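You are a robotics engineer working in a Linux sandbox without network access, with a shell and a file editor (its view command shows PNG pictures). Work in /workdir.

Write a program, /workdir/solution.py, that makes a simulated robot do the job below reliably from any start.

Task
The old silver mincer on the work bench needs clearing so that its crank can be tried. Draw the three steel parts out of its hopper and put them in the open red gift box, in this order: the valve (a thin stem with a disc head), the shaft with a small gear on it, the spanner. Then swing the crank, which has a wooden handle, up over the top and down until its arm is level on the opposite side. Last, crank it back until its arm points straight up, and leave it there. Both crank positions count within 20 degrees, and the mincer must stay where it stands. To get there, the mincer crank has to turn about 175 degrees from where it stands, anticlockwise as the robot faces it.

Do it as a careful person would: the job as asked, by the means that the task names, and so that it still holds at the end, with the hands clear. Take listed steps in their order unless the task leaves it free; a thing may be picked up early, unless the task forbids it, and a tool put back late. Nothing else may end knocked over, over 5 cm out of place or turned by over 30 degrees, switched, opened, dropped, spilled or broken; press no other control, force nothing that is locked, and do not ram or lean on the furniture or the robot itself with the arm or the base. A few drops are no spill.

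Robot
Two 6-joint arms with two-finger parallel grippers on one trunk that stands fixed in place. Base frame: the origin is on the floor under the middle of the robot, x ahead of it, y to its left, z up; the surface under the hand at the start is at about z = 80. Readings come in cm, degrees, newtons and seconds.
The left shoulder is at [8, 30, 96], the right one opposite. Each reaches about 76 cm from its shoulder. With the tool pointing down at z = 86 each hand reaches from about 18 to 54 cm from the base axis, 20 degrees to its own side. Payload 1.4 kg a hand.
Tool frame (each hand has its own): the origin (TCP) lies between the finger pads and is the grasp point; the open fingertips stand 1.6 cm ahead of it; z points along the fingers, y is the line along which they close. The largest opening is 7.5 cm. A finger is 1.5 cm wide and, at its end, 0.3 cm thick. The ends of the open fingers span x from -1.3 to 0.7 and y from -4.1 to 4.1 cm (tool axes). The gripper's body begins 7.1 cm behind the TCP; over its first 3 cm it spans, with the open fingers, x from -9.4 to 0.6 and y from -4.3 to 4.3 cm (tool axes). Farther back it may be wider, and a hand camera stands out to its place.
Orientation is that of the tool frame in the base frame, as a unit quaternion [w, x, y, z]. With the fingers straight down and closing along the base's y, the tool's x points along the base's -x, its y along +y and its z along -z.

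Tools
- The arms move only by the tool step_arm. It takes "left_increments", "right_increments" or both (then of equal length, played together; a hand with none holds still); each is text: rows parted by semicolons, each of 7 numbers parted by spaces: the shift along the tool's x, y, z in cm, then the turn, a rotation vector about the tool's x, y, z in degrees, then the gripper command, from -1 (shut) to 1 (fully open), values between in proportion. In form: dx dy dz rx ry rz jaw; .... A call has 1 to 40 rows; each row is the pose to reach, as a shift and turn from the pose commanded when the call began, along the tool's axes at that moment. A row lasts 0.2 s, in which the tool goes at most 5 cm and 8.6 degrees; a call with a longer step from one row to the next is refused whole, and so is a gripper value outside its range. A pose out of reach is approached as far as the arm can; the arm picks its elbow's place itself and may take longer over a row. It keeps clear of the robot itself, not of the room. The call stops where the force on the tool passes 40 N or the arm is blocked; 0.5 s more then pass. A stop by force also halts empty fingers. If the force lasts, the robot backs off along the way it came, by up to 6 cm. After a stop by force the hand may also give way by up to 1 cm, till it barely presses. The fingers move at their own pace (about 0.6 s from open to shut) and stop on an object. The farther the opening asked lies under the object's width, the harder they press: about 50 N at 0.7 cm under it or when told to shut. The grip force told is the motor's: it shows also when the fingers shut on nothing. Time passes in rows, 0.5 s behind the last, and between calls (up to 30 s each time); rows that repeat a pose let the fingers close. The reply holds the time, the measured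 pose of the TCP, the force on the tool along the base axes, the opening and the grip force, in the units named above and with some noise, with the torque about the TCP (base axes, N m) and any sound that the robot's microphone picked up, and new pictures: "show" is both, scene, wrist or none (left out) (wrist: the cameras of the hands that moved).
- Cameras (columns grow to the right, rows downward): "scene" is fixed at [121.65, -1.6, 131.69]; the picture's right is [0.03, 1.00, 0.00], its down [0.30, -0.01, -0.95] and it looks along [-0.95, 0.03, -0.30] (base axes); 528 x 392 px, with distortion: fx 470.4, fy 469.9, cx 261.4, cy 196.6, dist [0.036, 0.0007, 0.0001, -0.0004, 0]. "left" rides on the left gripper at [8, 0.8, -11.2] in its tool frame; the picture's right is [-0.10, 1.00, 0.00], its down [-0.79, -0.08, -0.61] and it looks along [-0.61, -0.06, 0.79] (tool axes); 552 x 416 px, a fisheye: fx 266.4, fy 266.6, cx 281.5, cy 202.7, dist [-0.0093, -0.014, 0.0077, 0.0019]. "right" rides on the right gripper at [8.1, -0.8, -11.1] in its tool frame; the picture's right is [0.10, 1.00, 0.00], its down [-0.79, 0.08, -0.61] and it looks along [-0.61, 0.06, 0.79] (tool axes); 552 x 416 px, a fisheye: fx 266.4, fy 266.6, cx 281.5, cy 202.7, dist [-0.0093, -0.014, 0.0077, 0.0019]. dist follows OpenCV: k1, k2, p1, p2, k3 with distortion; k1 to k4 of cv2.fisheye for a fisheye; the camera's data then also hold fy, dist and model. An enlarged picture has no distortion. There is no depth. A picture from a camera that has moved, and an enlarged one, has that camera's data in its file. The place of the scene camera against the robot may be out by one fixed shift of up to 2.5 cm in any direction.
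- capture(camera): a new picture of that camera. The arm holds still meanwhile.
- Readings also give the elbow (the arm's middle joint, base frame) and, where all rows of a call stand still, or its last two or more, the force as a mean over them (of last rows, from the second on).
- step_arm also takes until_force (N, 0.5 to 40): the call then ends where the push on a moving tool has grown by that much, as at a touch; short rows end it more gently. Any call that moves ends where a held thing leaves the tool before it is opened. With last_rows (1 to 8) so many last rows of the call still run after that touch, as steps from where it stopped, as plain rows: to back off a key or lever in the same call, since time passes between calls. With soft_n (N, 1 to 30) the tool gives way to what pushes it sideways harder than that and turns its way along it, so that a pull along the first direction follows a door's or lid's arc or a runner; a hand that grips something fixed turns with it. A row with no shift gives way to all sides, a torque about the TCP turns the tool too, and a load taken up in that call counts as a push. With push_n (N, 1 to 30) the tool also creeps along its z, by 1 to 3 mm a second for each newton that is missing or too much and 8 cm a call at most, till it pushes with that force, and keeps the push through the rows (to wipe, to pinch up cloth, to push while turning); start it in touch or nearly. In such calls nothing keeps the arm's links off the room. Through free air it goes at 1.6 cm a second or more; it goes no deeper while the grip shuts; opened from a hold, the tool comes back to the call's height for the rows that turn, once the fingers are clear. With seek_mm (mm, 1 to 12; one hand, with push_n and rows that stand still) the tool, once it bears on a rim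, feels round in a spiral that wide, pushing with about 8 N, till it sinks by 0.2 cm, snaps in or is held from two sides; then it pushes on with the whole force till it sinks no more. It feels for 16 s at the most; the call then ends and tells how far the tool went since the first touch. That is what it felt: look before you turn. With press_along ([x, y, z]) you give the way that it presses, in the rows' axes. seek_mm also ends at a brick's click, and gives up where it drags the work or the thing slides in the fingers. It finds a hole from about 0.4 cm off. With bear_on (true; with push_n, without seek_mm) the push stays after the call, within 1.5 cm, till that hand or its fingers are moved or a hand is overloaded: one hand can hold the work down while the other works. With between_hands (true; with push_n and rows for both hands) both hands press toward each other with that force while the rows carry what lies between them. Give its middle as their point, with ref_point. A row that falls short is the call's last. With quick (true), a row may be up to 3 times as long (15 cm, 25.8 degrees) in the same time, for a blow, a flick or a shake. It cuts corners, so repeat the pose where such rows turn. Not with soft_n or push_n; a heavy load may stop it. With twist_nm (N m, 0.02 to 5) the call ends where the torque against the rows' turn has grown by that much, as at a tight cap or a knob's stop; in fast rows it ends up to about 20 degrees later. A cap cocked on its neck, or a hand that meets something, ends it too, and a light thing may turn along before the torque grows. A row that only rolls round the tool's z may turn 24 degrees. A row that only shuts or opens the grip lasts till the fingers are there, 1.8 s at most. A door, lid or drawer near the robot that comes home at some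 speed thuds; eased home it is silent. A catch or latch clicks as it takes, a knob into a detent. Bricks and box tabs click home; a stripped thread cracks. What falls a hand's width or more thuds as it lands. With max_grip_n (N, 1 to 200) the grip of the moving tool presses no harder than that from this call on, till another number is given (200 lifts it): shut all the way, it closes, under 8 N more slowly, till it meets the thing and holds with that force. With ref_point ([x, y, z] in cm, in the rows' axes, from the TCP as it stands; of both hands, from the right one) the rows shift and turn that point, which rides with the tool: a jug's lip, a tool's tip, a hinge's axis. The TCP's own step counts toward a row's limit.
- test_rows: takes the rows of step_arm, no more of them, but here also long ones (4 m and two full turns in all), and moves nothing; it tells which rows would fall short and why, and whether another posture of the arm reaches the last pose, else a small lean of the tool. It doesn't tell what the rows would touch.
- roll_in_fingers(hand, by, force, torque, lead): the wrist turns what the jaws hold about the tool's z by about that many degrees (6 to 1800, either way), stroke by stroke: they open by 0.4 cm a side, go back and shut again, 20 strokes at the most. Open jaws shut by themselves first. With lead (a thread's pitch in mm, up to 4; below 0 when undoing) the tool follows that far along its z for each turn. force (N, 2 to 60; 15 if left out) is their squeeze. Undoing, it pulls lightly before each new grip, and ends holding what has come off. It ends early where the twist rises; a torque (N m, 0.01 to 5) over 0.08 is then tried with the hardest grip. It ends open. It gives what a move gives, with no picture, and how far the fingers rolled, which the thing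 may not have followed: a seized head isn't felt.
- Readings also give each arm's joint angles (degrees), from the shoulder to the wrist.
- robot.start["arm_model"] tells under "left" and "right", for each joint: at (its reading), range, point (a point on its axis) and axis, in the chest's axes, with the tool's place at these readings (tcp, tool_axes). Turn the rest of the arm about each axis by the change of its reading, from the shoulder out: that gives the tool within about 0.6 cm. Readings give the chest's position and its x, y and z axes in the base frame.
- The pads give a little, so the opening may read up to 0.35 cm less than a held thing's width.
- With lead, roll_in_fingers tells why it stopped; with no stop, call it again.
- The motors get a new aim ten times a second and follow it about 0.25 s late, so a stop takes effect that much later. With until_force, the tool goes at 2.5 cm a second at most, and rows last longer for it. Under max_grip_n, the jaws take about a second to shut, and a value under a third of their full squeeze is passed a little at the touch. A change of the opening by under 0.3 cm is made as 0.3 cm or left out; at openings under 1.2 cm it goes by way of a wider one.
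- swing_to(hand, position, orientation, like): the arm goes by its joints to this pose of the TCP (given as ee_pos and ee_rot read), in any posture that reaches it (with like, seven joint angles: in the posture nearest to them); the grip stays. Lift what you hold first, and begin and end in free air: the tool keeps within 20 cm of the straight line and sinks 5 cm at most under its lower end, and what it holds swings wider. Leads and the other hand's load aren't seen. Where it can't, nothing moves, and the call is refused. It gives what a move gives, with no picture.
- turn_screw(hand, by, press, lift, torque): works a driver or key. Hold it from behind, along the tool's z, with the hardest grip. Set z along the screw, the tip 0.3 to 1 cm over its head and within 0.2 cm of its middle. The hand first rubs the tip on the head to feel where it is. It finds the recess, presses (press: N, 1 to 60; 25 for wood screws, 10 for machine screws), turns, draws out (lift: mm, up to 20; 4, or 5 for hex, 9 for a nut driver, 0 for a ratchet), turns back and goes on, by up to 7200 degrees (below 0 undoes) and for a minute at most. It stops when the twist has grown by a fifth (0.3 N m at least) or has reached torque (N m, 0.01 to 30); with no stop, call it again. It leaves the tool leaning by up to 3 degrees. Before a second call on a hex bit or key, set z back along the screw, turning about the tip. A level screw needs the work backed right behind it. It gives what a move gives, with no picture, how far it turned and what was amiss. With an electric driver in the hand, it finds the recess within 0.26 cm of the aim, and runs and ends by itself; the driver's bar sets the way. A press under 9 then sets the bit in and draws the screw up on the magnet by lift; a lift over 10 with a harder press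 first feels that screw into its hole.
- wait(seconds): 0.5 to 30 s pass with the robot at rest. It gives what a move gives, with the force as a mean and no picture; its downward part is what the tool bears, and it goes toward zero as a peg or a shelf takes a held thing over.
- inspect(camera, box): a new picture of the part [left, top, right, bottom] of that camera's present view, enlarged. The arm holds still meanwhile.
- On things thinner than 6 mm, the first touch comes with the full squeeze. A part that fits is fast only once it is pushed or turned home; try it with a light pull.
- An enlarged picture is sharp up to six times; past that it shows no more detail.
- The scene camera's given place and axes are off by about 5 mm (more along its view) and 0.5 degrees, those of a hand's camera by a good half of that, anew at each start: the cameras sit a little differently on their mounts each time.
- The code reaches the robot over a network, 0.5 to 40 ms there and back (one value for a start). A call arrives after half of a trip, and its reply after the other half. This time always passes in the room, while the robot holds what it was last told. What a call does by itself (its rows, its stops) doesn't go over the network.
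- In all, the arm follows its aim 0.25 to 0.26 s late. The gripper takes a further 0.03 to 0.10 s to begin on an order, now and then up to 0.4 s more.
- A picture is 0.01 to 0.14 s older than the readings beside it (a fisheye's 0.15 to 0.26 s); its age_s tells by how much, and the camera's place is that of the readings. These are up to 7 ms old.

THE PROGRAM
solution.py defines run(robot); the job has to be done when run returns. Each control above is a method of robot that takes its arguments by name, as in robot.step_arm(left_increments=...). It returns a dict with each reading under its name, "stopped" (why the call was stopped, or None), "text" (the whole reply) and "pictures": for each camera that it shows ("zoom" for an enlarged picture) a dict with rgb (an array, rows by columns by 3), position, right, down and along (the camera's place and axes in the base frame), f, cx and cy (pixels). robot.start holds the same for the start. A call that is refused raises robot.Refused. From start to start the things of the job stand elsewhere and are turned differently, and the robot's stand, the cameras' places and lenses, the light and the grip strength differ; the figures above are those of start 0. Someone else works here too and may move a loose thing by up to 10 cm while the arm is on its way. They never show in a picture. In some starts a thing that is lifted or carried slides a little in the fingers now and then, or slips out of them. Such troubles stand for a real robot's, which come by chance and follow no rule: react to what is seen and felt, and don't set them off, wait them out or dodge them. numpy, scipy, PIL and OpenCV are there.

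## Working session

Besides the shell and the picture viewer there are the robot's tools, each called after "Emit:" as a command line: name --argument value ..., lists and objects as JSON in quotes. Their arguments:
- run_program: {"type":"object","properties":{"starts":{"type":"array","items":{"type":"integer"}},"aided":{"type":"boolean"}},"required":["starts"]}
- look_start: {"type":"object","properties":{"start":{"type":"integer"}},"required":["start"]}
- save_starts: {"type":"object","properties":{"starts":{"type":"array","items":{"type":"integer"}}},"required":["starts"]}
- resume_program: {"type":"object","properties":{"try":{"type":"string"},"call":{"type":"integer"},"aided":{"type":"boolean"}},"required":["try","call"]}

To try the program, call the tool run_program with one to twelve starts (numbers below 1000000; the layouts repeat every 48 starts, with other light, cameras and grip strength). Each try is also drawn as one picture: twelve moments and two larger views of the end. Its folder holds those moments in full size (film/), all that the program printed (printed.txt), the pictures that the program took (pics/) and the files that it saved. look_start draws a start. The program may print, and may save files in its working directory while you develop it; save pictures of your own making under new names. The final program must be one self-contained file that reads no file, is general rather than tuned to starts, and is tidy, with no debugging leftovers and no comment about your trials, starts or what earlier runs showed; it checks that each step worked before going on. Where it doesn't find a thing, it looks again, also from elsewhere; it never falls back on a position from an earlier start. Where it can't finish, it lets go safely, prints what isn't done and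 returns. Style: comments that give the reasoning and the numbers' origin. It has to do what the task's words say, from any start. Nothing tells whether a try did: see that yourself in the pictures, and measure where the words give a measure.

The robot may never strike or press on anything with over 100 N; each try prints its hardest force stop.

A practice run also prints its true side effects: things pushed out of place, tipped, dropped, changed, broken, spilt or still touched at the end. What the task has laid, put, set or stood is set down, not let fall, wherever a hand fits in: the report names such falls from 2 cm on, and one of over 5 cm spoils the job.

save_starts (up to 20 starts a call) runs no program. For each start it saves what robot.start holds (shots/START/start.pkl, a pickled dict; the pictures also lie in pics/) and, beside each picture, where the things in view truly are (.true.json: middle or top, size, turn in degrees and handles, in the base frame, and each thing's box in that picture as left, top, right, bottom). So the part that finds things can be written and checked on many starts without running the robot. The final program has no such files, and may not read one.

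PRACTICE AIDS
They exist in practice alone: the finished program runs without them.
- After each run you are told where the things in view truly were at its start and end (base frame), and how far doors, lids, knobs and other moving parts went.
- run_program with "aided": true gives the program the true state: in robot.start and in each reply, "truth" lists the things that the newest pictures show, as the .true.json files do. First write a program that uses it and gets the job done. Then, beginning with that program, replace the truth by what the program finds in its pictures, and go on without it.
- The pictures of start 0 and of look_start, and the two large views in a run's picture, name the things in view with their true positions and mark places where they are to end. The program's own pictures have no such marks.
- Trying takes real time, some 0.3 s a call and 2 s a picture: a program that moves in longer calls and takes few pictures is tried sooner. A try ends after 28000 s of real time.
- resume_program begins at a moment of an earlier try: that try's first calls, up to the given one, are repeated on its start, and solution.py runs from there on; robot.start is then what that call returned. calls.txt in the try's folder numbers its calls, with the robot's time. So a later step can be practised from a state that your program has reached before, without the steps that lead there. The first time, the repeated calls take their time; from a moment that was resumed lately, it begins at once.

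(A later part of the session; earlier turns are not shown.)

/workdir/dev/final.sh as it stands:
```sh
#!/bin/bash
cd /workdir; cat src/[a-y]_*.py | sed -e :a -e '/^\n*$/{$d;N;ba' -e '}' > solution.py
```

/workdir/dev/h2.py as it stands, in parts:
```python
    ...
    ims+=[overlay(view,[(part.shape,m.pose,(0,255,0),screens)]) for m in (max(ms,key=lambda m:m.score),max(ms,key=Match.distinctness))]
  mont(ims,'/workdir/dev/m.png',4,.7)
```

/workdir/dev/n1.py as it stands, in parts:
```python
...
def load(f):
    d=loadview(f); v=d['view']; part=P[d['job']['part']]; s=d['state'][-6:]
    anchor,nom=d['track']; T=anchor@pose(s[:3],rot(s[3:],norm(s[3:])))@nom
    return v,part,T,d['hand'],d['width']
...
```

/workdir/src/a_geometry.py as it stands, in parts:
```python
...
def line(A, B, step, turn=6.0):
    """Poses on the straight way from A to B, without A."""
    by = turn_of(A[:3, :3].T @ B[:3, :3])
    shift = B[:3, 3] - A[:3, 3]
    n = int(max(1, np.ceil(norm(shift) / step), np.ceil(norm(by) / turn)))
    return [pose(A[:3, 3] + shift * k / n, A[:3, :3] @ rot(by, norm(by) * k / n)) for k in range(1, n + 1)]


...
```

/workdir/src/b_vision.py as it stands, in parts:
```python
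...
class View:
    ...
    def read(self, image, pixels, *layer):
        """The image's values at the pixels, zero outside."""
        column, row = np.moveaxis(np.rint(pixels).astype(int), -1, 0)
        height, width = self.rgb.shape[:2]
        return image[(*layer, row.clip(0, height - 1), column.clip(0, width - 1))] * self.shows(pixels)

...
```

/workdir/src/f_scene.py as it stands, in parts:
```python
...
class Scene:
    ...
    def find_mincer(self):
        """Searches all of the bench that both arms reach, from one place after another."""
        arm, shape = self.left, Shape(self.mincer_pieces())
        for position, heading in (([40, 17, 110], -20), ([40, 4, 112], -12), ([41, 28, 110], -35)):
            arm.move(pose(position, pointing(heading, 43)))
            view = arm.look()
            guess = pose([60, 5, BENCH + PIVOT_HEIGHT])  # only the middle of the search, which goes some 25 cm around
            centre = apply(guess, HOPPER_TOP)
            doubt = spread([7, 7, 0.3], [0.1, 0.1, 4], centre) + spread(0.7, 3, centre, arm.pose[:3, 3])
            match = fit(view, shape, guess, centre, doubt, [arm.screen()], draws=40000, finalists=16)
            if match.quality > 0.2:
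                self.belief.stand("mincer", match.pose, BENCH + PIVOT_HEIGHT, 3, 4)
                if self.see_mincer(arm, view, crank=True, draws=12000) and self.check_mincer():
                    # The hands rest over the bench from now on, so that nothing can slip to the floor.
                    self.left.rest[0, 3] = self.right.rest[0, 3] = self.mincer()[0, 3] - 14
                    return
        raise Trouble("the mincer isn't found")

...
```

View /workdir/runs/037_start9609/film.png

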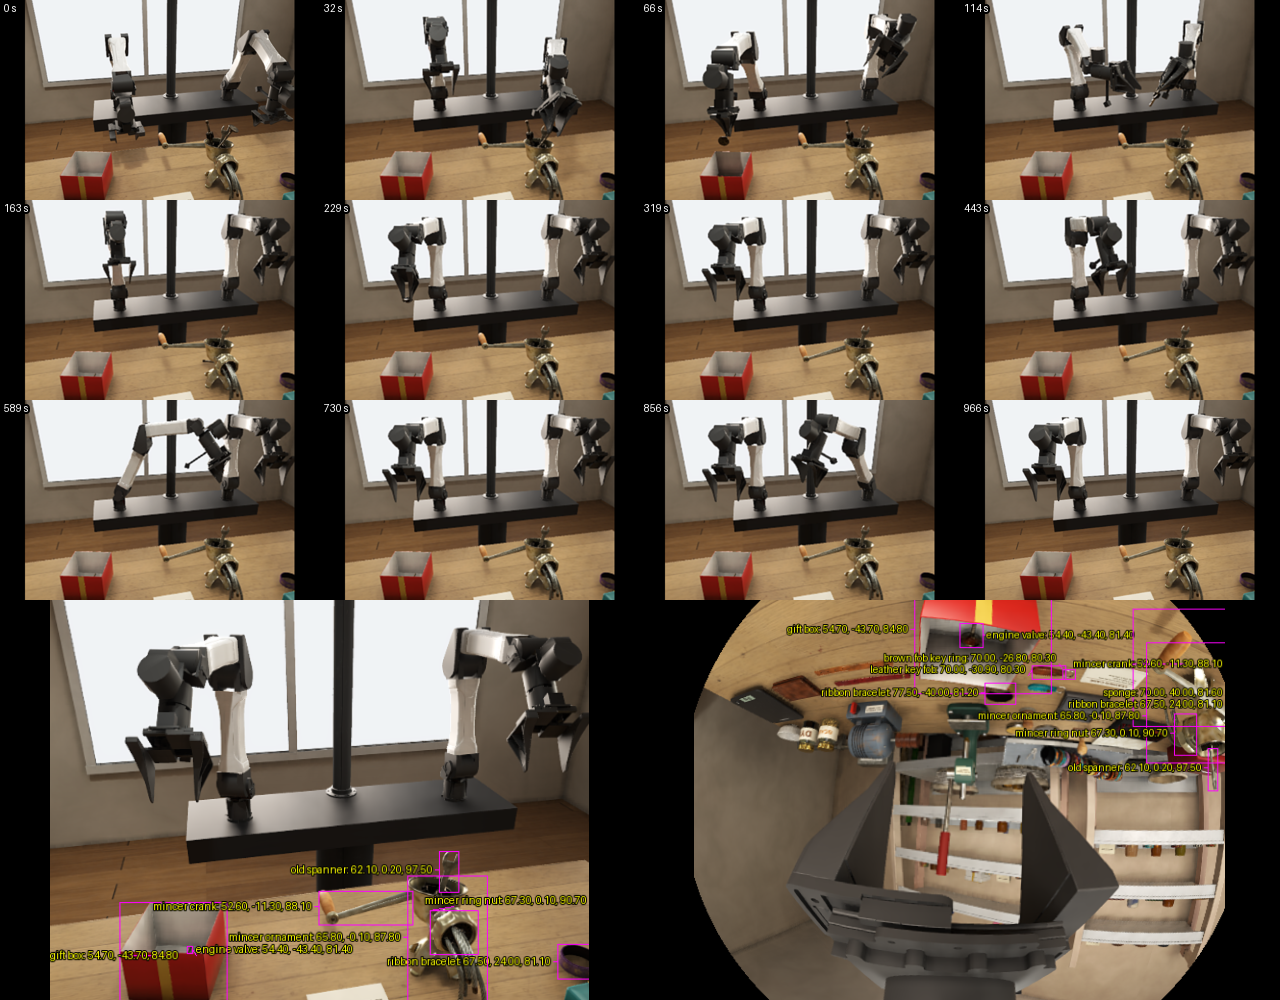

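```bash
cd /workdir && ls runs | wc -l; for f in runs/*/printed.txt; do n=$(grep -c -E "slipped out|left the tool" $f); [ $n -gt 0 ] && echo "$(dirname $f | cut -d/ -f2) $(grep -E 'slipped out|left the tool' $f | cut -c1-60 | tr '\n' '|') $(tail -1 $f | cut -c1-12)"; done; echo; ls runs | cut -c1-3 | sort | uniq -c | awk '{printf "%s:%s ", $2,$1}'; echo; grep -n "def bench_place" -A32 src/e_plan.py
```

```text
159
016_start55     raise Slipped("the part has slipped out of the %s hand" |<run_path>.Slipped: the part has slipped out of the right ha| 
017_start2029 Trouble: stopped in row 1 (left hand): the held thing left t| Not done: th
017_start55 Trouble: stopped in row 14 (left hand): the held thing left | Done: the th
020_start2029 4.2 249.2 p [-2.69 -0.12  0.12] r [-0.2  0.6  0.1] F [ 0.7 -| chest axes: 
022_start0 Trouble: the part has slipped out of the right hand| Not done: th
022_start1022 Trouble: the part has slipped out of the left hand|Trouble: the part has slipped out of the left hand| Not done: th
022_start3 Trouble: the part has slipped out of the right hand|Trouble: the part has slipped out of the left hand|Trouble: the part has slipped out of the right hand| Done: the th
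022_start55 Trouble: the part has slipped out of the right hand| Not done: th
023_start110 Trouble: stopped in row 5 (left hand): the held thing left t| Not done: th
023_start55 Trouble: stopped in row 6 (left hand): the held thing left t| Done: the th
026_start0 Trouble: the held thing left the tool|Trouble: the part has slipped out of the left hand| Not done: th
026_start110 Trouble: the part has slipped out of the left hand| Not done: th
026_start122 Trouble: the part has slipped out of the left hand| Not done: th
026_start22 Trouble: the part has slipped out of the left hand| Not done: th
026_start23 Trouble: the held thing left the tool|Trouble: the part has slipped out of the left hand| Not done: th
026_start45 Trouble: the part has slipped out of the left hand| Not done: th
026_start55 Trouble: the held thing left the tool|Trouble: the held thing left the tool| Done: the th
026_start7 Trouble: the part has slipped out of the left hand|Trouble: the part has slipped out of the left hand| Not done: th
029_start1 Trouble: the part has slipped out of the left hand| Not done: th
029_start2 Trouble: the part has slipped out of the right hand| Not done: th
029_start4 Trouble: the part has slipped out of the right hand| Not done: th
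029_start5 Trouble: the part has slipped out of the left hand|Trouble: the part has slipped out of the left hand|Trouble: the part has slipped out of the left hand| Not done: th
029_start6 Trouble: the part has slipped out of the right hand|Trouble: the part has slipped out of the right hand| Not done: th
029_start8 Trouble: the part has slipped out of the right hand|Trouble: the part has slipped out of the right hand|Trouble: the part has slipped out of the right hand| Not done: th
032_start125 Trouble: the part has slipped out of the right hand| Done: the th
033_start9600 Trouble: stopped in row 7 (left hand): the held thing left t| Done: the th
033_start9640 Trouble: stopped in row 7 (left hand): the held thing left t| Not done: th
037_start9609 Trouble: the part has slipped out of the right hand|Trouble: the part has slipped out of the right hand| Not done: th

002:1 005:1 006:6 007:3 008:1 009:2 010:1 011:1 012:1 013:4 014:1 015:10 016:10 017:3 018:1 019:1 020:1 021:4 022:4 023:12 024:6 025:8 026:8 027:10 028:6 029:6 030:12 031:2 032:6 033:12 034:1 035:1 036:1 037:12 
207:def bench_place(arm, part, held, mincer, taker, obstacles):
208-    """A tool pose that lays a held part on the free bench before the mincer, in the taker's reach; or None."""
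209-    spots = apply(mincer, list(product((-14, -10), range(-12, 21, 4), [0])))
210-    settings = np.array([[x, y, BENCH, bearing(taker.base, (x, y)) + turn, tilt, 0] for (x, y, _), turn, tilt
211-                         in product(spots, (0, -30, -60), range(2, 45, 8))])
212-    poses, carried = tool_poses(settings), apply(held, part.shape.wire(1.0))
213-    points = np.vstack([carried, hand_points(arm.width, 1.2)])
214-    poses[:, 2, 3] += 0.1 - (poses[:, 2, :3] @ points.T).min(1)
215-    poses[:, :2, 3] -= (poses[:, :3, :3] @ held[:3, 3])[:, :2]
216-    fall = (poses @ held)[:, 2, 3] - BENCH - part.rests_at
217-    settings[:, 2], settings[:, 4] = BENCH + 1.5, LEAD
218-    merits = 0.5 * np.minimum(taker.slack(tool_poses(settings)), 2) - 0.5 * fall
219-    return roomiest(arm, poses, merits, points, obstacles)
220-
221-
```

```bash
cd /workdir && python - <<'E'
import json,glob,numpy as np,cv2
from PIL import Image
# top view of the bench from the scene camera for a few starts
import os
ds=sorted(glob.glob('shots/*'),key=lambda s:int(s.split('/')[-1]))
out=[]
for st in (9,40,21):
    f=glob.glob('shots/%d/pics/*scene.png'%st)[0]; c=json.load(open(f[:-4]+'.json')); im=cv2.imread(f)
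    xs=np.arange(100,25,-.2); ys=np.arange(45,-65,-.2)
    P=np.stack([*np.meshgrid(xs,ys,indexing='ij')],-1); P=np.dstack([P,np.full(P.shape[:2],80.)])-np.array(c['position'])
    u=P@np.array(c['right'])/(P@np.array(c['along'])); v=P@np.array(c['down'])/(P@np.array(c['along']))
    fx=c.get('f',c.get('fx')); 
    t=cv2.remap(im,(u*fx+c['cx']).astype('f'),(v*fx+c['cy']).astype('f'),1)
    for x in range(30,100,10): cv2.line(t,(0,int((100-x)*5)),(20,int((100-x)*5)),(0,255,0)); cv2.putText(t,str(x),(22,int((100-x)*5)+4),0,.4,(0,255,0))
    for y in range(-60,41,20): cv2.putText(t,str(y),(int((45-y)*5)-8,12),0,.4,(0,255,0))
    out.append(t)
cv2.imwrite('dev/m.png',np.hstack(out))
E
```

```text
(no output)
```

View /workdir/dev/m.png

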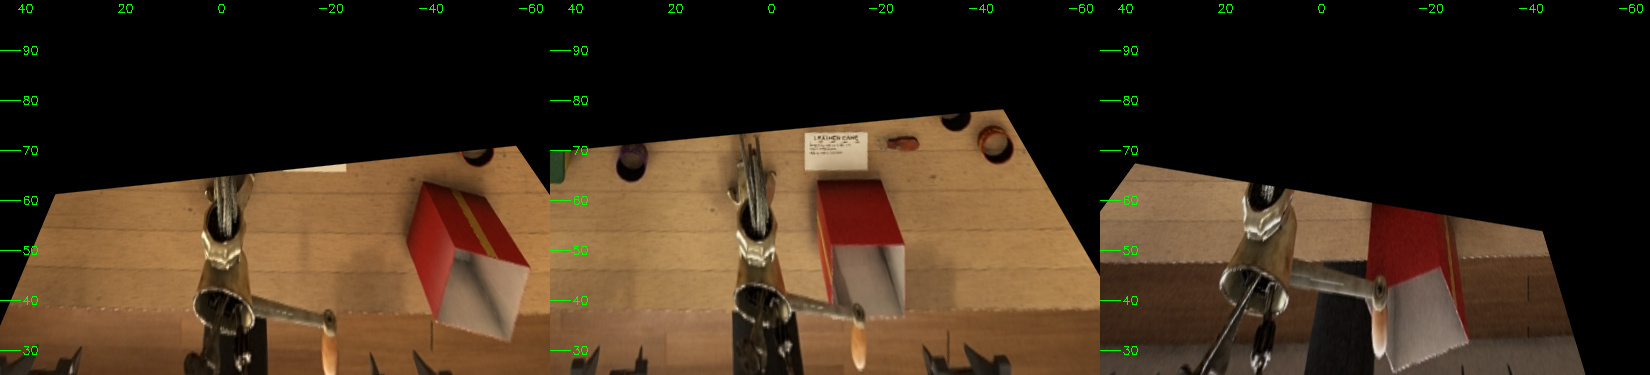

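```bash
cd /workdir && cat > solution.py <<'E'
def run(robot):
    s = robot.start
    print({k: s[k] for k in ("clock", "stopped", "right_ee_pos", "right_width", "right_grasp_force")})
E
```

```text
(no output)
```

Emit:
resume_program --try "037_start9609" --call 98 --aided true

```text
start 9609: the program ran to its end; ended at 131 s after 0 calls; force stops 0; side effects: none; picture: runs/038_start9609/film.png
truly, at the start (base frame, cm): engine valve middle [63.3, 0.3, 97.8], turned 65.0 degrees; gift box middle [54.7, -43.7, 84.8], turned 75.0 degrees; pinion shaft middle [59.8, -3.2, 98.0], turned 65.0 degrees; old spanner middle [62.0, 0.2, 97.5], turned 65.0 degrees; mincer crank middle [52.6, -11.6, 91.9], turned to -56.8 degrees (shut 0.0, open 360.0); strap drawer middle [55.7, -35.0, 66.9], slid to 0.0 (shut 0.0, open 32.0); ribbon bracelet middle [67.5, 24.0, 81.1], turned -90.0 degrees; tag drawer middle [55.7, 15.5, 66.9], slid to 0.0 (shut 0.0, open 32.0); leather key fob middle [70.0, -30.9, 80.3], turned -90.0 degrees; brown fob key ring middle [70.0, -26.8, 80.3], turned to -0.1 degrees (shut -120.0, open 120.0); sponge middle [70.0, 40.0, 81.6]; care card middle [68.5, -17.2, 80.1], turned -90.0 degrees; corded bracelet middle [70.0, -49.0, 80.8], turned -90.0 degrees; mincer ornament middle [65.8, -0.1, 87.8], turned 90.0 degrees; leather key fob middle [76.5, -30.9, 80.3], turned -90.0 degrees; ribbon bracelet middle [77.5, -40.0, 81.2], turned -90.0 degrees
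truly, at the end (base frame, cm): engine valve middle [54.4, -43.4, 81.4], turned -83.0 degrees; gift box middle [54.7, -43.7, 84.8], turned 75.0 degrees; pinion shaft middle [53.0, 3.9, 81.2], turned 162.0 degrees; old spanner middle [62.0, 0.2, 97.5], turned 65.0 degrees; mincer crank middle [52.6, -11.6, 91.8], turned to -57.1 degrees (shut 0.0, open 360.0); mincer ornament middle [65.8, -0.1, 87.8], turned 90.0 degrees; mincer ring nut middle [67.3, 0.1, 90.7], turned to 0.0 degrees (shut 0.0, open 120.0); care card middle [68.5, -17.2, 80.1], turned -90.0 degrees; brown fob key ring middle [70.0, -26.8, 80.3], turned to -0.1 degrees (shut -120.0, open 120.0); brown fob rivet middle [70.0, -29.5, 81.0], slid to 0.0 (shut 0.0, open 0.3); leather key fob middle [70.0, -30.9, 80.3], turned -90.0 degrees; teal fob key ring middle [76.5, -26.8, 80.3], turned to -0.1 degrees (shut -120.0, open 120.0); leather key fob middle [76.5, -30.9, 80.3], turned -90.0 degrees; ribbon bracelet middle [67.5, 24.0, 81.1], turned -90.0 degrees; ink pad middle [84.0, -20.0, 80.8], turned -90.0 degrees; strap drawer middle [55.7, -35.0, 66.9], slid to 0.0 (shut 0.0, open 32.0)
truly, parts that move: mincer crank turns from 0 (shut) to 360 (open) degrees: -56.8 at the start, -57.1 to -56.8 on the way, -57.1 at the end; strap drawer slides from 0 (shut) to 320 (open) mm: 0 at the start, 0 to 0 on the way, 0 at the end; tag drawer slides from 0 (shut) to 320 (open) mm: 0 at the start, 0 to 0 on the way, 0 at the end; brown fob key ring turns from -120 (shut) to 120 (open) degrees: -0.1 at the start, -0.1 to -0.1 on the way, -0.1 at the end; mincer ring nut turns from 0 (shut) to 120 (open) degrees: 0 at the start, 0 to 0 on the way, 0 at the end; brown fob rivet slides from 0 (shut) to 3 (open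) mm: 0 at the start, 0 to 0 on the way, 0 at the end; teal fob key ring turns from -120 (shut) to 120 (open) degrees: -0.1 at the start, -0.1 to -0.1 on the way, -0.1 at the end
{'clock': 130.8, 'stopped': 'stopped in row 7 (right hand): the held thing left the tool; the commanded pose is now the measured one', 'right_ee_pos': [47.52, -17.18, 106.21], 'right_width': 0.0, 'right_grasp_force': 35.7}
```

```bash
cd /workdir && bash dev/final.sh && cat src/e_plan.py
```

```text
# ------------------------------------------------------------------ planning

LEFT_AXES = np.array([[0, 0, 1], [0, 1, 0], [-1, 0, 0]], float)  # fingers along a part's x, camera toward its tail
LEAD = 26  # tilted by so much, the hand's lopsided body stands squarely over its fingers and fits into the box


def left_hold(part, dip=0):
    """The left tool's pose in the part's frame. Fingers that dip by some degrees take the part lower down,
    and yet pass as high over the spanner's jaw, which stands 1.6 cm before the valve."""
    return pose([0, 0, part.head_at - 1.6 * np.radians(dip)], LEFT_AXES @ rot(Y, dip))


def right_hold(at, lead):
    """The right tool's pose in a part's frame: a quarter turn round it from the left's, clear of that hand,
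    and with the part's head lead degrees ahead."""
    return pose([0, 0, at], rot(Z, 90) @ LEFT_AXES @ rot(Y, -lead))


def corner_gap(a, b):
    """Signed distance from the quarter plane where a and b are both below zero."""
    return np.hypot(np.maximum(a, 0), np.maximum(b, 0)) + np.minimum(np.maximum(a, b), 0)


def rod_gap(points, a, b, radius):
    """Distance of points from a round rod that goes from a to b."""
    along = ((points - a) @ (b - a) / ((b - a) @ (b - a))).clip(0, 1)
    return norm(points - a - along[..., None] * (b - a), axis=-1) - radius


def mincer_rods(mincer, angle):
    """The mincer, roughly, as rods: handle, arm, barrel, and hopper with its parts and feet."""
    end = apply(crank_turn(angle), [0, -CRANK_RADIUS, 0])
    rods = [(end + (HANDLE_TIP + 0.8) * X, end - X, 1.2), (end - X, 0 * X, 1.1), (2 * X, 11 * X, 3.5),
            ([6, 0, -8], [7, 0, 9], 5.5)]
    return [(apply(mincer, a), apply(mincer, b), radius) for a, b, radius in rods]


def tool_poses(settings):
    """Poses from rows of x, y, z, heading, tilt, and a lean about the level line of that heading."""
    T = np.tile(np.eye(4), (len(settings), 1, 1))
    T[:, :3, :3] = Rotation.from_euler("ZXY", settings[:, [3, 5, 4]] * [1, 1, -1], degrees=True).as_matrix()
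    T[:, :3, :3] = T[:, :3, :3] @ pointing(0, 0)
    T[:, :3, 3] = settings[:, :3]
    return T


def climb(merit, start, scatter, rounds, draws=120):
    """Random search: each round draws settings like the best fifth of the last. Gives the best and its merit."""
    rng = np.random.default_rng(0)
    best, covariance = start, np.diag(np.square(scatter))
    for _ in range(rounds):
        tries = np.vstack([best, rng.multivariate_normal(best, covariance, draws)])
        merits = merit(tries)
        steps = tries[np.argsort(-merits)[:draws // 5]] - best
        best, covariance = best + steps[0], 0.4 * covariance + 0.6 * steps.T @ steps / len(steps)
    return best, merits.max()


class Laying:
    """The search for a way to lay a part, held at a given pose in the tool, on the box's floor.

    A part is only 1.3 cm shorter than the box is wide, the crank may stand over the box, and a far box can
    only be reached with the hand tilted toward its near wall. So the poses with the most room are searched,
    as settings for tool_poses in the box's frame."""

    def __init__(self, arm, part, held, opening, box, laid, rods):
        self.arm, self.part, self.held, self.box = arm, part, held, box
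        inner = np.vstack([apply(held, part.shape.wire(1.0)), Shape(finger_pieces(opening) + PALM).wire(1.0)])
        outer = Shape(CAMERA).wire(1.0)  # the camera stays outside the box, the rest inside its walls
        self.points = np.float32(np.vstack([inner, outer]))
        self.outward = np.float32(np.r_[-np.ones(len(inner)), np.ones(len(outer))])
        rods = [(np.float32(apply(inv(box), a)), np.float32(apply(inv(box), b)), radius) for a, b, radius in rods]
        self.rods = [rod for rod in rods if rod_gap(10 * Z, *rod) < 25]
        self.laid = [apply(T, [-5 * Z, 5 * Z]) for T in laid]
        self.bearing = bearing(apply(inv(box), arm.base), 0 * Z)

    def survey(self, settings):
        """The room to all sides and to the end of the arm's reach, and the height of the lowest point.
        That reach counts in full, as a nearly straight arm follows its aim poorly."""
        T = tool_poses(settings)
        moved = self.points @ np.float32(T[:, :3, :3].transpose(0, 2, 1)) + np.float32(T[:, None, :3, 3])
        beyond = np.abs(moved[..., :2]).max(-1) - BOX_HALF + BOX_WALL / 2
        gaps = [corner_gap(self.outward * beyond - BOX_WALL / 2, moved[..., 2] - BOX_HEIGHT).min(1)]
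        gaps += [rod_gap(moved, *rod).min(1) - 0.2 for rod in self.rods]  # the crank's place is less sure
        return np.min(gaps + [self.arm.slack(self.box @ T)], axis=0), moved[..., 2].min(1)

    def lowered(self, settings):
        """The settings with z counted from where the hand or the part comes within 0.2 cm of the floor."""
        lowest = (tool_poses(settings)[:, 2, :3] @ self.points.T).min(1)
        return np.c_[settings[:, :2], BOX_FLOOR + 0.2 - lowest + np.abs(settings[:, 2]), settings[:, 3:]]

    def merit(self, settings):
        """Room beyond 1 cm is worth little. Next come a fall of under 2 cm, and fingertips that don't come down
        on the parts laid before."""
        settings = self.lowered(settings)
        room = self.survey(settings)[0]
        fall = (tool_poses(settings) @ self.held)[:, 2, 3] - BOX_FLOOR - self.part.rests_at
        twist = np.abs(settings[:, 3] - self.bearing) + np.abs(settings[:, 5])
        merit = np.minimum(room, 1 + 0.1 * (room - 1)) - 0.002 * twist
        merit -= 0.05 * fall + 0.1 * np.maximum(fall - 1.5, 0) + 3 * np.maximum(fall - 4, 0)
        return merit + sum(0.1 * np.minimum(rod_gap(settings[:, :3], a, b, 0) - 2.5, 0) for a, b in self.laid)

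    def way_up(self, end):
        """The way out of the box and past the crank, 1.5 cm a step, and the least room on it.
        A dozen ways are followed at once, since the roomiest at first may end under the handle."""
        rng = np.random.default_rng(0)
        scatter = np.array([0.45, 0.45, 0, 3, 3, 3])
        ways, least, costs = end[None, None], self.survey(end[None])[0], np.zeros(1)
        while self.survey(ways[0, -1:])[1][0] < BOX_HEIGHT + 5.5:  # the handle ends 4 cm over the rim
            parents = np.arange(240) % len(ways)
            changes = rng.standard_normal((240, 6)).clip(-2, 2) * np.linspace(0, 1.5, 240)[:, None] * (scatter > 0)
            steps = changes * scatter + [0, 0, 1.5, 0, 0, 0]
            halfway, room = (self.survey(ways[parents, -1] + share * steps)[0] for share in (0.5, 1))
            least = np.min([least[parents], halfway, room], axis=0)
            costs = costs[parents] + 0.015 * (changes ** 2).sum(1) - 0.2 * np.minimum(room, 2)
            kept = np.argsort(costs - 3 * np.minimum(least, 1))[:12]
            ways = np.concatenate([ways[parents], (ways[parents, -1] + steps)[:, None]], 1)[kept]
            least, costs = least[kept], costs[kept]
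        return ways[0], least[0]

    def best(self):
        """Settings from the box's floor up to over it, and their merit; None where there is no way."""
        ends = []
        for heading in self.bearing + np.arange(-75, 76, 25):
            start = np.r_[-(pointing(heading, LEAD) @ self.held[:3, 3])[:2], 0, heading, LEAD, 0]
            ends.append(climb(self.merit, start, [1.5, 1.5, 0.5, 10, 8, 12], 14))
        found, worth = None, -np.inf
        for settings, merit in sorted(ends, key=lambda end: -end[1]):
            end = self.lowered(settings[None])
            room = self.survey(end)[0][0]
            if room > 0.3 and merit > worth + 0.05:
                way, least = self.way_up(end[0])
                merit -= min(room, 1) - min(least, 1)
                if least > 0.3 and merit > worth:
                    found, worth = way, merit
        return found, worth


def room_for(arm, poses, points, obstacles):
    """The least room that some points of the tool, and the forearm, have at these poses; below zero where
    they don't fit or the arm doesn't reach."""
    poses = np.array(poses)
    places = np.array([joint_places(arm.base, joints) for joints in solve_joints(arm.base, poses)[0]])
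    links = np.vstack([np.linspace(places[:, k], places[:, k + 1], 8).reshape(-1, 3) for k in (0, 1)])
    moved = points @ poses[:, :3, :3].transpose(0, 2, 1) + poses[:, None, :3, 3]
    behind_fingers = moved[:, points[:, 2] < -5]  # only the fingers and the part may touch the bench
    return min(obstacles.distance(moved).min(), obstacles.distance(links).min() - 3.5,  # the links' half thickness
               behind_fingers[..., 2].min() - BENCH, 2 * arm.slack(poses).min())


def roomiest(arm, poses, merits, points, obstacles):
    """Of many tool poses, the one whose merit and room on the way back add up to most; None where none has room."""
    best, worth = None, -np.inf
    reached = np.flatnonzero((arm.slack(poses) > 0.2) & np.isfinite(merits))
    for i in reached[np.argsort(-merits[reached])][:150]:
        if merits[i] + 1 > worth:  # room counts up to 1 cm
            room = room_for(arm, [poses[i], *arm.way_back(poses[i])[1::2]], points, obstacles)
            if room > 0.2 and merits[i] + min(room, 1) > worth:
                best, worth = poses[i], merits[i] + min(room, 1)
    return best


def hand_points(width, more):
    """Points on the hand, with the fingers both at a thing's width and so many cm wider."""
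    fingers = Shape(finger_pieces(width) + finger_pieces(width + more))
    return np.vstack([fingers.wire(0.8), Shape(PALM + CAMERA).wire(1.5)])


def hopper_grasp(arm, part, T, obstacles):
    """A tool pose that takes a part by its head where it leans in the hopper at T, or None."""
    turns = np.array(list(product(range(0, 360, 15), range(-75, 76, 15))))
    poses = np.array([T @ pose(R=rot(Z, spin)) @ left_hold(part) @ pose(R=rot(Y, lead)) for spin, lead in turns])
    askew = np.abs((turns[:, 0] + 45) % 90 - 45) * (part is SPANNER)  # the fingers would twist it by so much
    return roomiest(arm, poses, -0.01 * (np.abs(turns[:, 1]) + askew), hand_points(part.head_width, 2.5), obstacles)


def way_out(arm, part, T, obstacles):
    """The direction, between its axis and straight up, in which a part that leans in the hopper is best lifted."""
    def room(way):
        steps = np.arange(2, 12)[:, None] * way
        moved = apply(T, part.shape.wire(1.0)) + steps[:, None]
        return min(obstacles.distance(moved).min(), arm.slack(shifted(arm.pose, 5 * way)), 0.5) + 0.2 * way[2]

    return max((unit(T[:3, 2] + up * Z) for up in (0, 0.4, 1, 2, 6)), key=room)


def bench_grasp(arm, part, T, obstacles):
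    """A tool pose that takes a part by its waist where it lies on the bench at T, or None.

    The fingertips come down to the bench. The hand is best tilted along the part as it has to be in the box;
    it may lean sideways only as far as the higher finger still reaches below the part's middle."""
    axis = T[:3, 2] * [1, 1, 0]
    middle = apply(T, part.waist_at * Z)
    heading = bearing(0 * axis, axis)
    settings = np.array([[*middle, heading + turn, tilt, lean] for turn, tilt, lean
                         in product((0, 180), range(2, 45, 6), range(-32, 33, 4))])
    poses = tool_poses(settings)
    opened, shut = (np.array([finger_pieces(width, FINGER[:2])[k] @ poses[:, 2, :3].T for k in (0, 1)]).min(1)
                    for width in (part.lying_width + 2, part.lying_width))  # each finger's lowest point
    rise = BENCH - middle[2] - opened.min(0)
    poses[:, :3, 3] += poses[:, :3, 2] * (rise / poses[:, 2, 2])[:, None]
    below = -(shut.max(0) + rise)
    merits = 2 * np.minimum(below, 0.4) - 0.015 * np.abs(settings[:, 4] - LEAD) - 0.01 * np.abs(settings[:, 5])
    return roomiest(arm, poses, np.where(below > 0, merits, -np.inf), hand_points(part.lying_width, 2), obstacles)


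def bench_place(arm, part, held, mincer, taker, obstacles):
    """A tool pose that lays a held part on the free bench before the mincer, in the taker's reach; or None."""
    spots = apply(mincer, list(product((-14, -10), range(-12, 21, 4), [0])))
    settings = np.array([[x, y, BENCH, bearing(taker.base, (x, y)) + turn, tilt, 0] for (x, y, _), turn, tilt
                         in product(spots, (0, -30, -60), range(2, 45, 8))])
    poses, carried = tool_poses(settings), apply(held, part.shape.wire(1.0))
    points = np.vstack([carried, hand_points(arm.width, 1.2)])
    poses[:, 2, 3] += 0.1 - (poses[:, 2, :3] @ points.T).min(1)
    poses[:, :2, 3] -= (poses[:, :3, :3] @ held[:3, 3])[:, :2]
    fall = (poses @ held)[:, 2, 3] - BENCH - part.rests_at
    settings[:, 2], settings[:, 4] = BENCH + 1.5, LEAD
    merits = 0.5 * np.minimum(taker.slack(tool_poses(settings)), 2) - 0.5 * fall
    return roomiest(arm, poses, merits, points, obstacles)
```

```bash
cd /workdir && python - <<'E'
p='src/f_scene.py'; s=open(p).read()
old="# The hands rest over the bench from now on, so that nothing can slip to the floor."
new="# The hands rest over the bench from now on; its edge is some 18 cm before the crank's pivot."
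assert old in s
open(p,'w').write(s.replace(old,new))
E
bash dev/final.sh; awk 'length>120{print FNR": "length}' solution.py; sed -n 7,210p src/b_vision.py
```

```text
class View:
    """A picture with its camera; correction moves the camera from where it is read to where it is."""

    def __init__(self, picture, correction=np.eye(4)):
        axes = np.array([picture["right"], picture["down"], picture["along"]], float).T
        self.pose = correction @ pose(picture["position"], Rotation.from_matrix(axes).as_matrix())
        self.rgb = picture["rgb"]
        self.shades = blurred(np.log(self.rgb.astype(np.float32) + 25), 0.9)  # steps in these don't depend on the light
        self.focal = np.array([picture["f"], picture.get("fy", picture["f"])])
        self.centre = np.array([picture["cx"], picture["cy"]])
        self.fisheye = picture.get("model") == "fisheye"
        terms = picture.get("dist", [0, 0])[:4 if self.fisheye else 2]
        self.distortion = np.r_[terms[::-1], 1]  # a polynomial in the squared radius
        self.maps = {}

    @property
    def eye(self):
        return self.pose[:3, 3]

    def project(self, points):
        local = (points - self.eye) @ self.pose[:3, :3]
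        off, depth = norm(local[..., :2], axis=-1, keepdims=True) + 1e-9, local[..., 2:]
        r = np.arctan2(off, depth) if self.fisheye else off / np.maximum(depth, 0.01)
        r = r * np.polyval(self.distortion, np.minimum(r * r, 2))
        return self.centre + self.focal * local[..., :2] / off * r

    def rays(self, pixels):
        flat = (np.asarray(pixels, float) - self.centre) / self.focal
        r = off = norm(flat, axis=-1, keepdims=True) + 1e-9
        for _ in range(6):
            r = off / np.polyval(self.distortion, r * r)
        angle = r if self.fisheye else np.arctan(r)
        return np.concatenate([flat / off * np.sin(angle), np.cos(angle)], -1) @ self.pose[:3, :3].T

    def on_level(self, pixels, height):
        """Where the pixels' rays meet a level plane; rays that don't go down end far away."""
        rays = self.rays(pixels)
        return self.eye + rays * (height - self.eye[2]) / np.minimum(rays[..., 2:], -1e-3)

    def shows(self, pixels):
        return ((pixels > 2) & (pixels < np.array(self.rgb.shape[1::-1]) - 3)).all(-1)

    def read(self, image, pixels, *layer):
        """The image's values at the pixels, zero outside."""
        column, row = np.moveaxis(np.rint(pixels).astype(int), -1, 0)
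        height, width = self.rgb.shape[:2]
        return image[(*layer, row.clip(0, height - 1), column.clip(0, width - 1))] * self.shows(pixels)

    def thin_edges(self):
        """Edge strength from 0 to 1 for each direction, whatever the light and the grain."""
        grey = self.shades.mean(2, keepdims=True)
        image = grey + 2 * (self.shades - grey)  # colour steps count double, as shadows make none
        gx, gy = cv2.Sobel(image, -1, 1, 0) / 8, cv2.Sobel(image, -1, 0, 1) / 8
        xx, yy, xy = (blurred(term.mean(2), 0.6) for term in (gx * gx, gy * gy, gx * gy))
        slope, angle = np.sqrt(np.hypot(xx - yy, 2 * xy)), np.arctan2(2 * xy, xx - yy) / 2
        rows, columns = np.indices(slope.shape, dtype=np.float32)
        before, after = (cv2.remap(slope, columns + k * np.cos(angle), rows + k * np.sin(angle), cv2.INTER_LINEAR)
                         for k in (-1, 1))
        grain = max(0.008, 2 * np.median(slope))
        strength = slope ** 2 / (slope ** 2 + grain ** 2 + 0.5 * blurred(slope ** 2, 4))
        strength *= (slope >= before) & (slope > after)
        return np.float32([strength * np.maximum(np.cos(2 * (angle - k * np.pi / BINS)), 0) ** 4
                           for k in range(BINS)])

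    def edges(self, blur=0.7):
        """The edges, widened by blur pixels. Wide ones lose their local mean, so that clutter earns nothing."""
        if not self.maps:
            self.maps[0] = self.thin_edges()
        if blur not in self.maps:
            layers = [np.minimum(blurred(layer, blur) * blur * np.sqrt(2 * np.pi), 1) for layer in self.maps[0]]
            if blur > 1:
                layers = [layer - 0.7 * blurred(layer, 4 * blur) for layer in layers]
            self.maps[blur] = np.float32(layers)
        return self.maps[blur]

    def clear_of(self, points, screens):
        """Which points no screen, a (shape, pose) pair, hides."""
        clear = np.ones(len(points), bool)
        for shape, T in screens:
            eye, local = apply(inv(T), self.eye), apply(inv(T), points)
            clear &= shape.first_hit(eye, unit(local - eye)) > norm(local - eye, axis=1)
        return clear

    def open_pixels(self, screens):
        """A mask of the pixels that show none of the screens, nor their outlines."""
        rows, columns = np.indices(self.rgb.shape[:2])[:, 2::4, 2::4]
        clear = self.clear_of(self.eye + 1000 * self.rays(np.stack([columns, rows], -1).reshape(-1, 2)), screens)
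        mask = cv2.erode(np.uint8(clear.reshape(rows.shape)), np.ones((3, 3)))
        return cv2.resize(mask, self.rgb.shape[1::-1], interpolation=cv2.INTER_NEAREST)


def blurred(image, sigma):
    return cv2.GaussianBlur(image, (0, 0), sigma)


class Match:
    """A shape's outline in a view, at the pose guess nudged by d about centre."""

    def __init__(self, view, shape, guess, centre, screens, d):
        self.view, self.shape, self.guess, self.centre, self.screens, self.d = view, shape, guess, centre, screens, d
        self.points = self.along = self.covariance = self.quality = self.score = self.count = None

    @property
    def pose(self):
        return nudged(self.guess, self.d, self.centre)

    def sample(self, spacing):
        T = self.pose
        points, along = self.shape.outline(apply(inv(T), self.view.eye), spacing / self.view.focal[0])
        clear = self.view.clear_of(apply(T, points), self.screens) & (points[:, 2] > self.shape.cut)
        self.points, self.along = points[clear], along[clear]

    def trace(self):
        """The outline's points in the room and in the picture, their normals and those normals' bins."""
        T = self.pose
        points = apply(T, self.points)
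        pixels = self.view.project(points)
        normals = unit(self.view.project(apply(T, self.points + 0.01 * self.along)) - pixels)[:, ::-1] * [1, -1]
        bins = np.rint(np.arctan2(normals[:, 1], normals[:, 0]) / np.pi * BINS).astype(int) % BINS
        return points, pixels, normals, bins

    def across(self, steps):
        """The edge strength on short lines across the outline."""
        _, pixels, normals, bins = self.trace()
        return self.view.read(self.view.edges(), pixels[:, None] + steps[:, None] * normals[:, None], bins[:, None])

    def refine(self, prior, reaches):
        """Gauss-Newton steps that draw each point to the edges within some pixels' reach of it."""
        self.sample(4)
        for reach in reaches:
            points, pixels, normals, _ = self.trace()
            slide = np.stack([((self.view.project(points + 0.01 * axis) - pixels) * normals).sum(1) / 0.01
                              for axis in np.eye(3)], 1)
            J = np.hstack([slide, np.cross(points - self.centre - self.d[:3], slide)])
            step = 0.5 if reach < 2 else 1
            steps = np.arange(-np.ceil(3 * reach), np.ceil(3 * reach) + 0.1, step)
            pull = self.across(steps) ** 2 * np.exp(-steps ** 2 / (2 * reach ** 2)) * step
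            total = pull.sum(1)
            weighted = J.T * total / (total + 0.15) / (4 + reach ** 2)  # a clear edge is good to 2 px
            self.covariance = inv(weighted @ J + prior)
            # The window shortens every offset by about a quarter, which the 1.3 makes up for.
            self.d = self.d + self.covariance @ (1.3 * weighted @ (pull @ steps / (total + 1e-9)) - prior @ self.d)
        found = self.across(np.array([-1.0, 0, 1])).max(1).sum()
        self.count = self.view.shows(self.trace()[1]).sum()
        self.quality = found / max(self.count, 1)
        self.score = found - 0.15 * self.count - self.d @ prior @ self.d / 2  # clutter alone gives 0.15 a point

    def distinctness(self):
        """How well a steel part stands out: its edges' strength times the square of its contrast, for the worse of
        its wide and its slim stretch. Wood grain has edges but no contrast, and a rim has no wide stretch."""
        points, pixels, normals, _ = self.trace()
        aside = 0.13 * self.view.focal[0] / norm(points - self.view.eye, axis=1, keepdims=True) * normals  # 1.3 mm
        shades, colours = np.moveaxis(self.view.shades, 2, 0), np.arange(3)[:, None]
        step = np.abs(self.view.read(shades, pixels + aside, colours) - self.view.read(shades, pixels - aside, colours))
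        contrast = np.minimum(step.max(0) / 0.4, 1) * self.view.shows(pixels + aside) * self.view.shows(pixels - aside)
        edges, wide = self.across(np.array([-1.0, 0, 1])).max(1), norm(self.points[:, :2], axis=1) > 0.7
        return min(edges[on].mean() * contrast[on].mean() ** 2 if on.sum() > 12 else 0 for on in (wide, ~wide))


def fit(view, shape, guess, centre, doubt, screens=(), draws=4000, finalists=8):
    """The best Match near guess; doubt is the covariance of the nudge about centre."""
    prior, blur = inv(doubt), 4 if view.focal[0] < 500 else 7
    rough = Match(view, shape, guess, centre, screens, np.zeros(6))
    rough.sample(7)
    points, _, _, bins = rough.trace()
    rng = np.random.default_rng(0)  # some draws go far afield, in case the guess is worse than it is thought to be
    nudges = rng.multivariate_normal(np.zeros(6), doubt, draws) * rng.uniform(0.8, 2, (draws, 1))
    scores = np.concatenate([
        view.read(view.edges(blur), view.project(points + d[..., :3] + np.cross(d[..., 3:], points - centre)),
                  bins).sum(1) for d in np.array_split(nudges[:, None], 1 + draws // 500)])
    scores -= ((nudges @ prior) * nudges).sum(1) / 2
    spots, chosen = view.project(centre + nudges[:, :3]), []
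    for i in np.argsort(-scores)[:400]:  # no more than four finalists to a spot, so that rivals get their turn
        if len(chosen) < finalists and sum(norm(spots[i] - spots[j]) < 2 * blur for j in chosen) < 4:
            chosen.append(i)
    matches = [Match(view, shape, guess, centre, screens, nudges[i]) for i in chosen]
    for match in matches:
        match.refine(prior, [blur] * 3 + [0.7 * blur] * 3)
        match.refine(prior, [2.5, 2.5, 2, 2, 1.5, 1.5, 1.2, 1.2])
    return max(matches, key=lambda match: match.score)


def likeliest(view, shape, poses, screens, count=10):
    """Of very many poses of a slender shape, each seen about along its x, those that agree best with the edges.
    Their ends lie 1.5 cm apart at least."""
    points, along = shape.outline(-100 * X, 0.005)
    edges = view.edges(3) * view.open_pixels(screens)
    scores = []
    for T in np.array_split(poses, 1 + len(poses) // 1000):
        turned = T[:, :3, :3].transpose(0, 2, 1)
        at = points @ turned + T[:, None, :3, 3]
        pixels = view.project(at)
        way = view.project(at + 0.01 * along @ turned) - pixels
        bins = np.rint(np.arctan2(way[..., 1], way[..., 0]) / np.pi * BINS + BINS / 2).astype(int) % BINS
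        scores.extend(view.read(edges, pixels, bins).sum(1))
    ends, chosen = np.array([[0, 0, 5, 1], [0, 0, -5, 1]]).T, []
    for T in poses[np.argsort(scores)[::-1][:1000]]:
        if len(chosen) < count and all(norm((T - other) @ ends, axis=0).max() > 1.5 for other in chosen):
            chosen.append(T)
    return chosen
```

```bash
cd /workdir && cp solution.py dev/solution_039.py && diff dev/solution_033.py solution.py
```

```text
1138c1138
<                     # The hands rest over the bench from now on, so that nothing can slip to the floor.
---
>                     # The hands rest over the bench from now on; its edge is some 18 cm before the crank's pivot.
```

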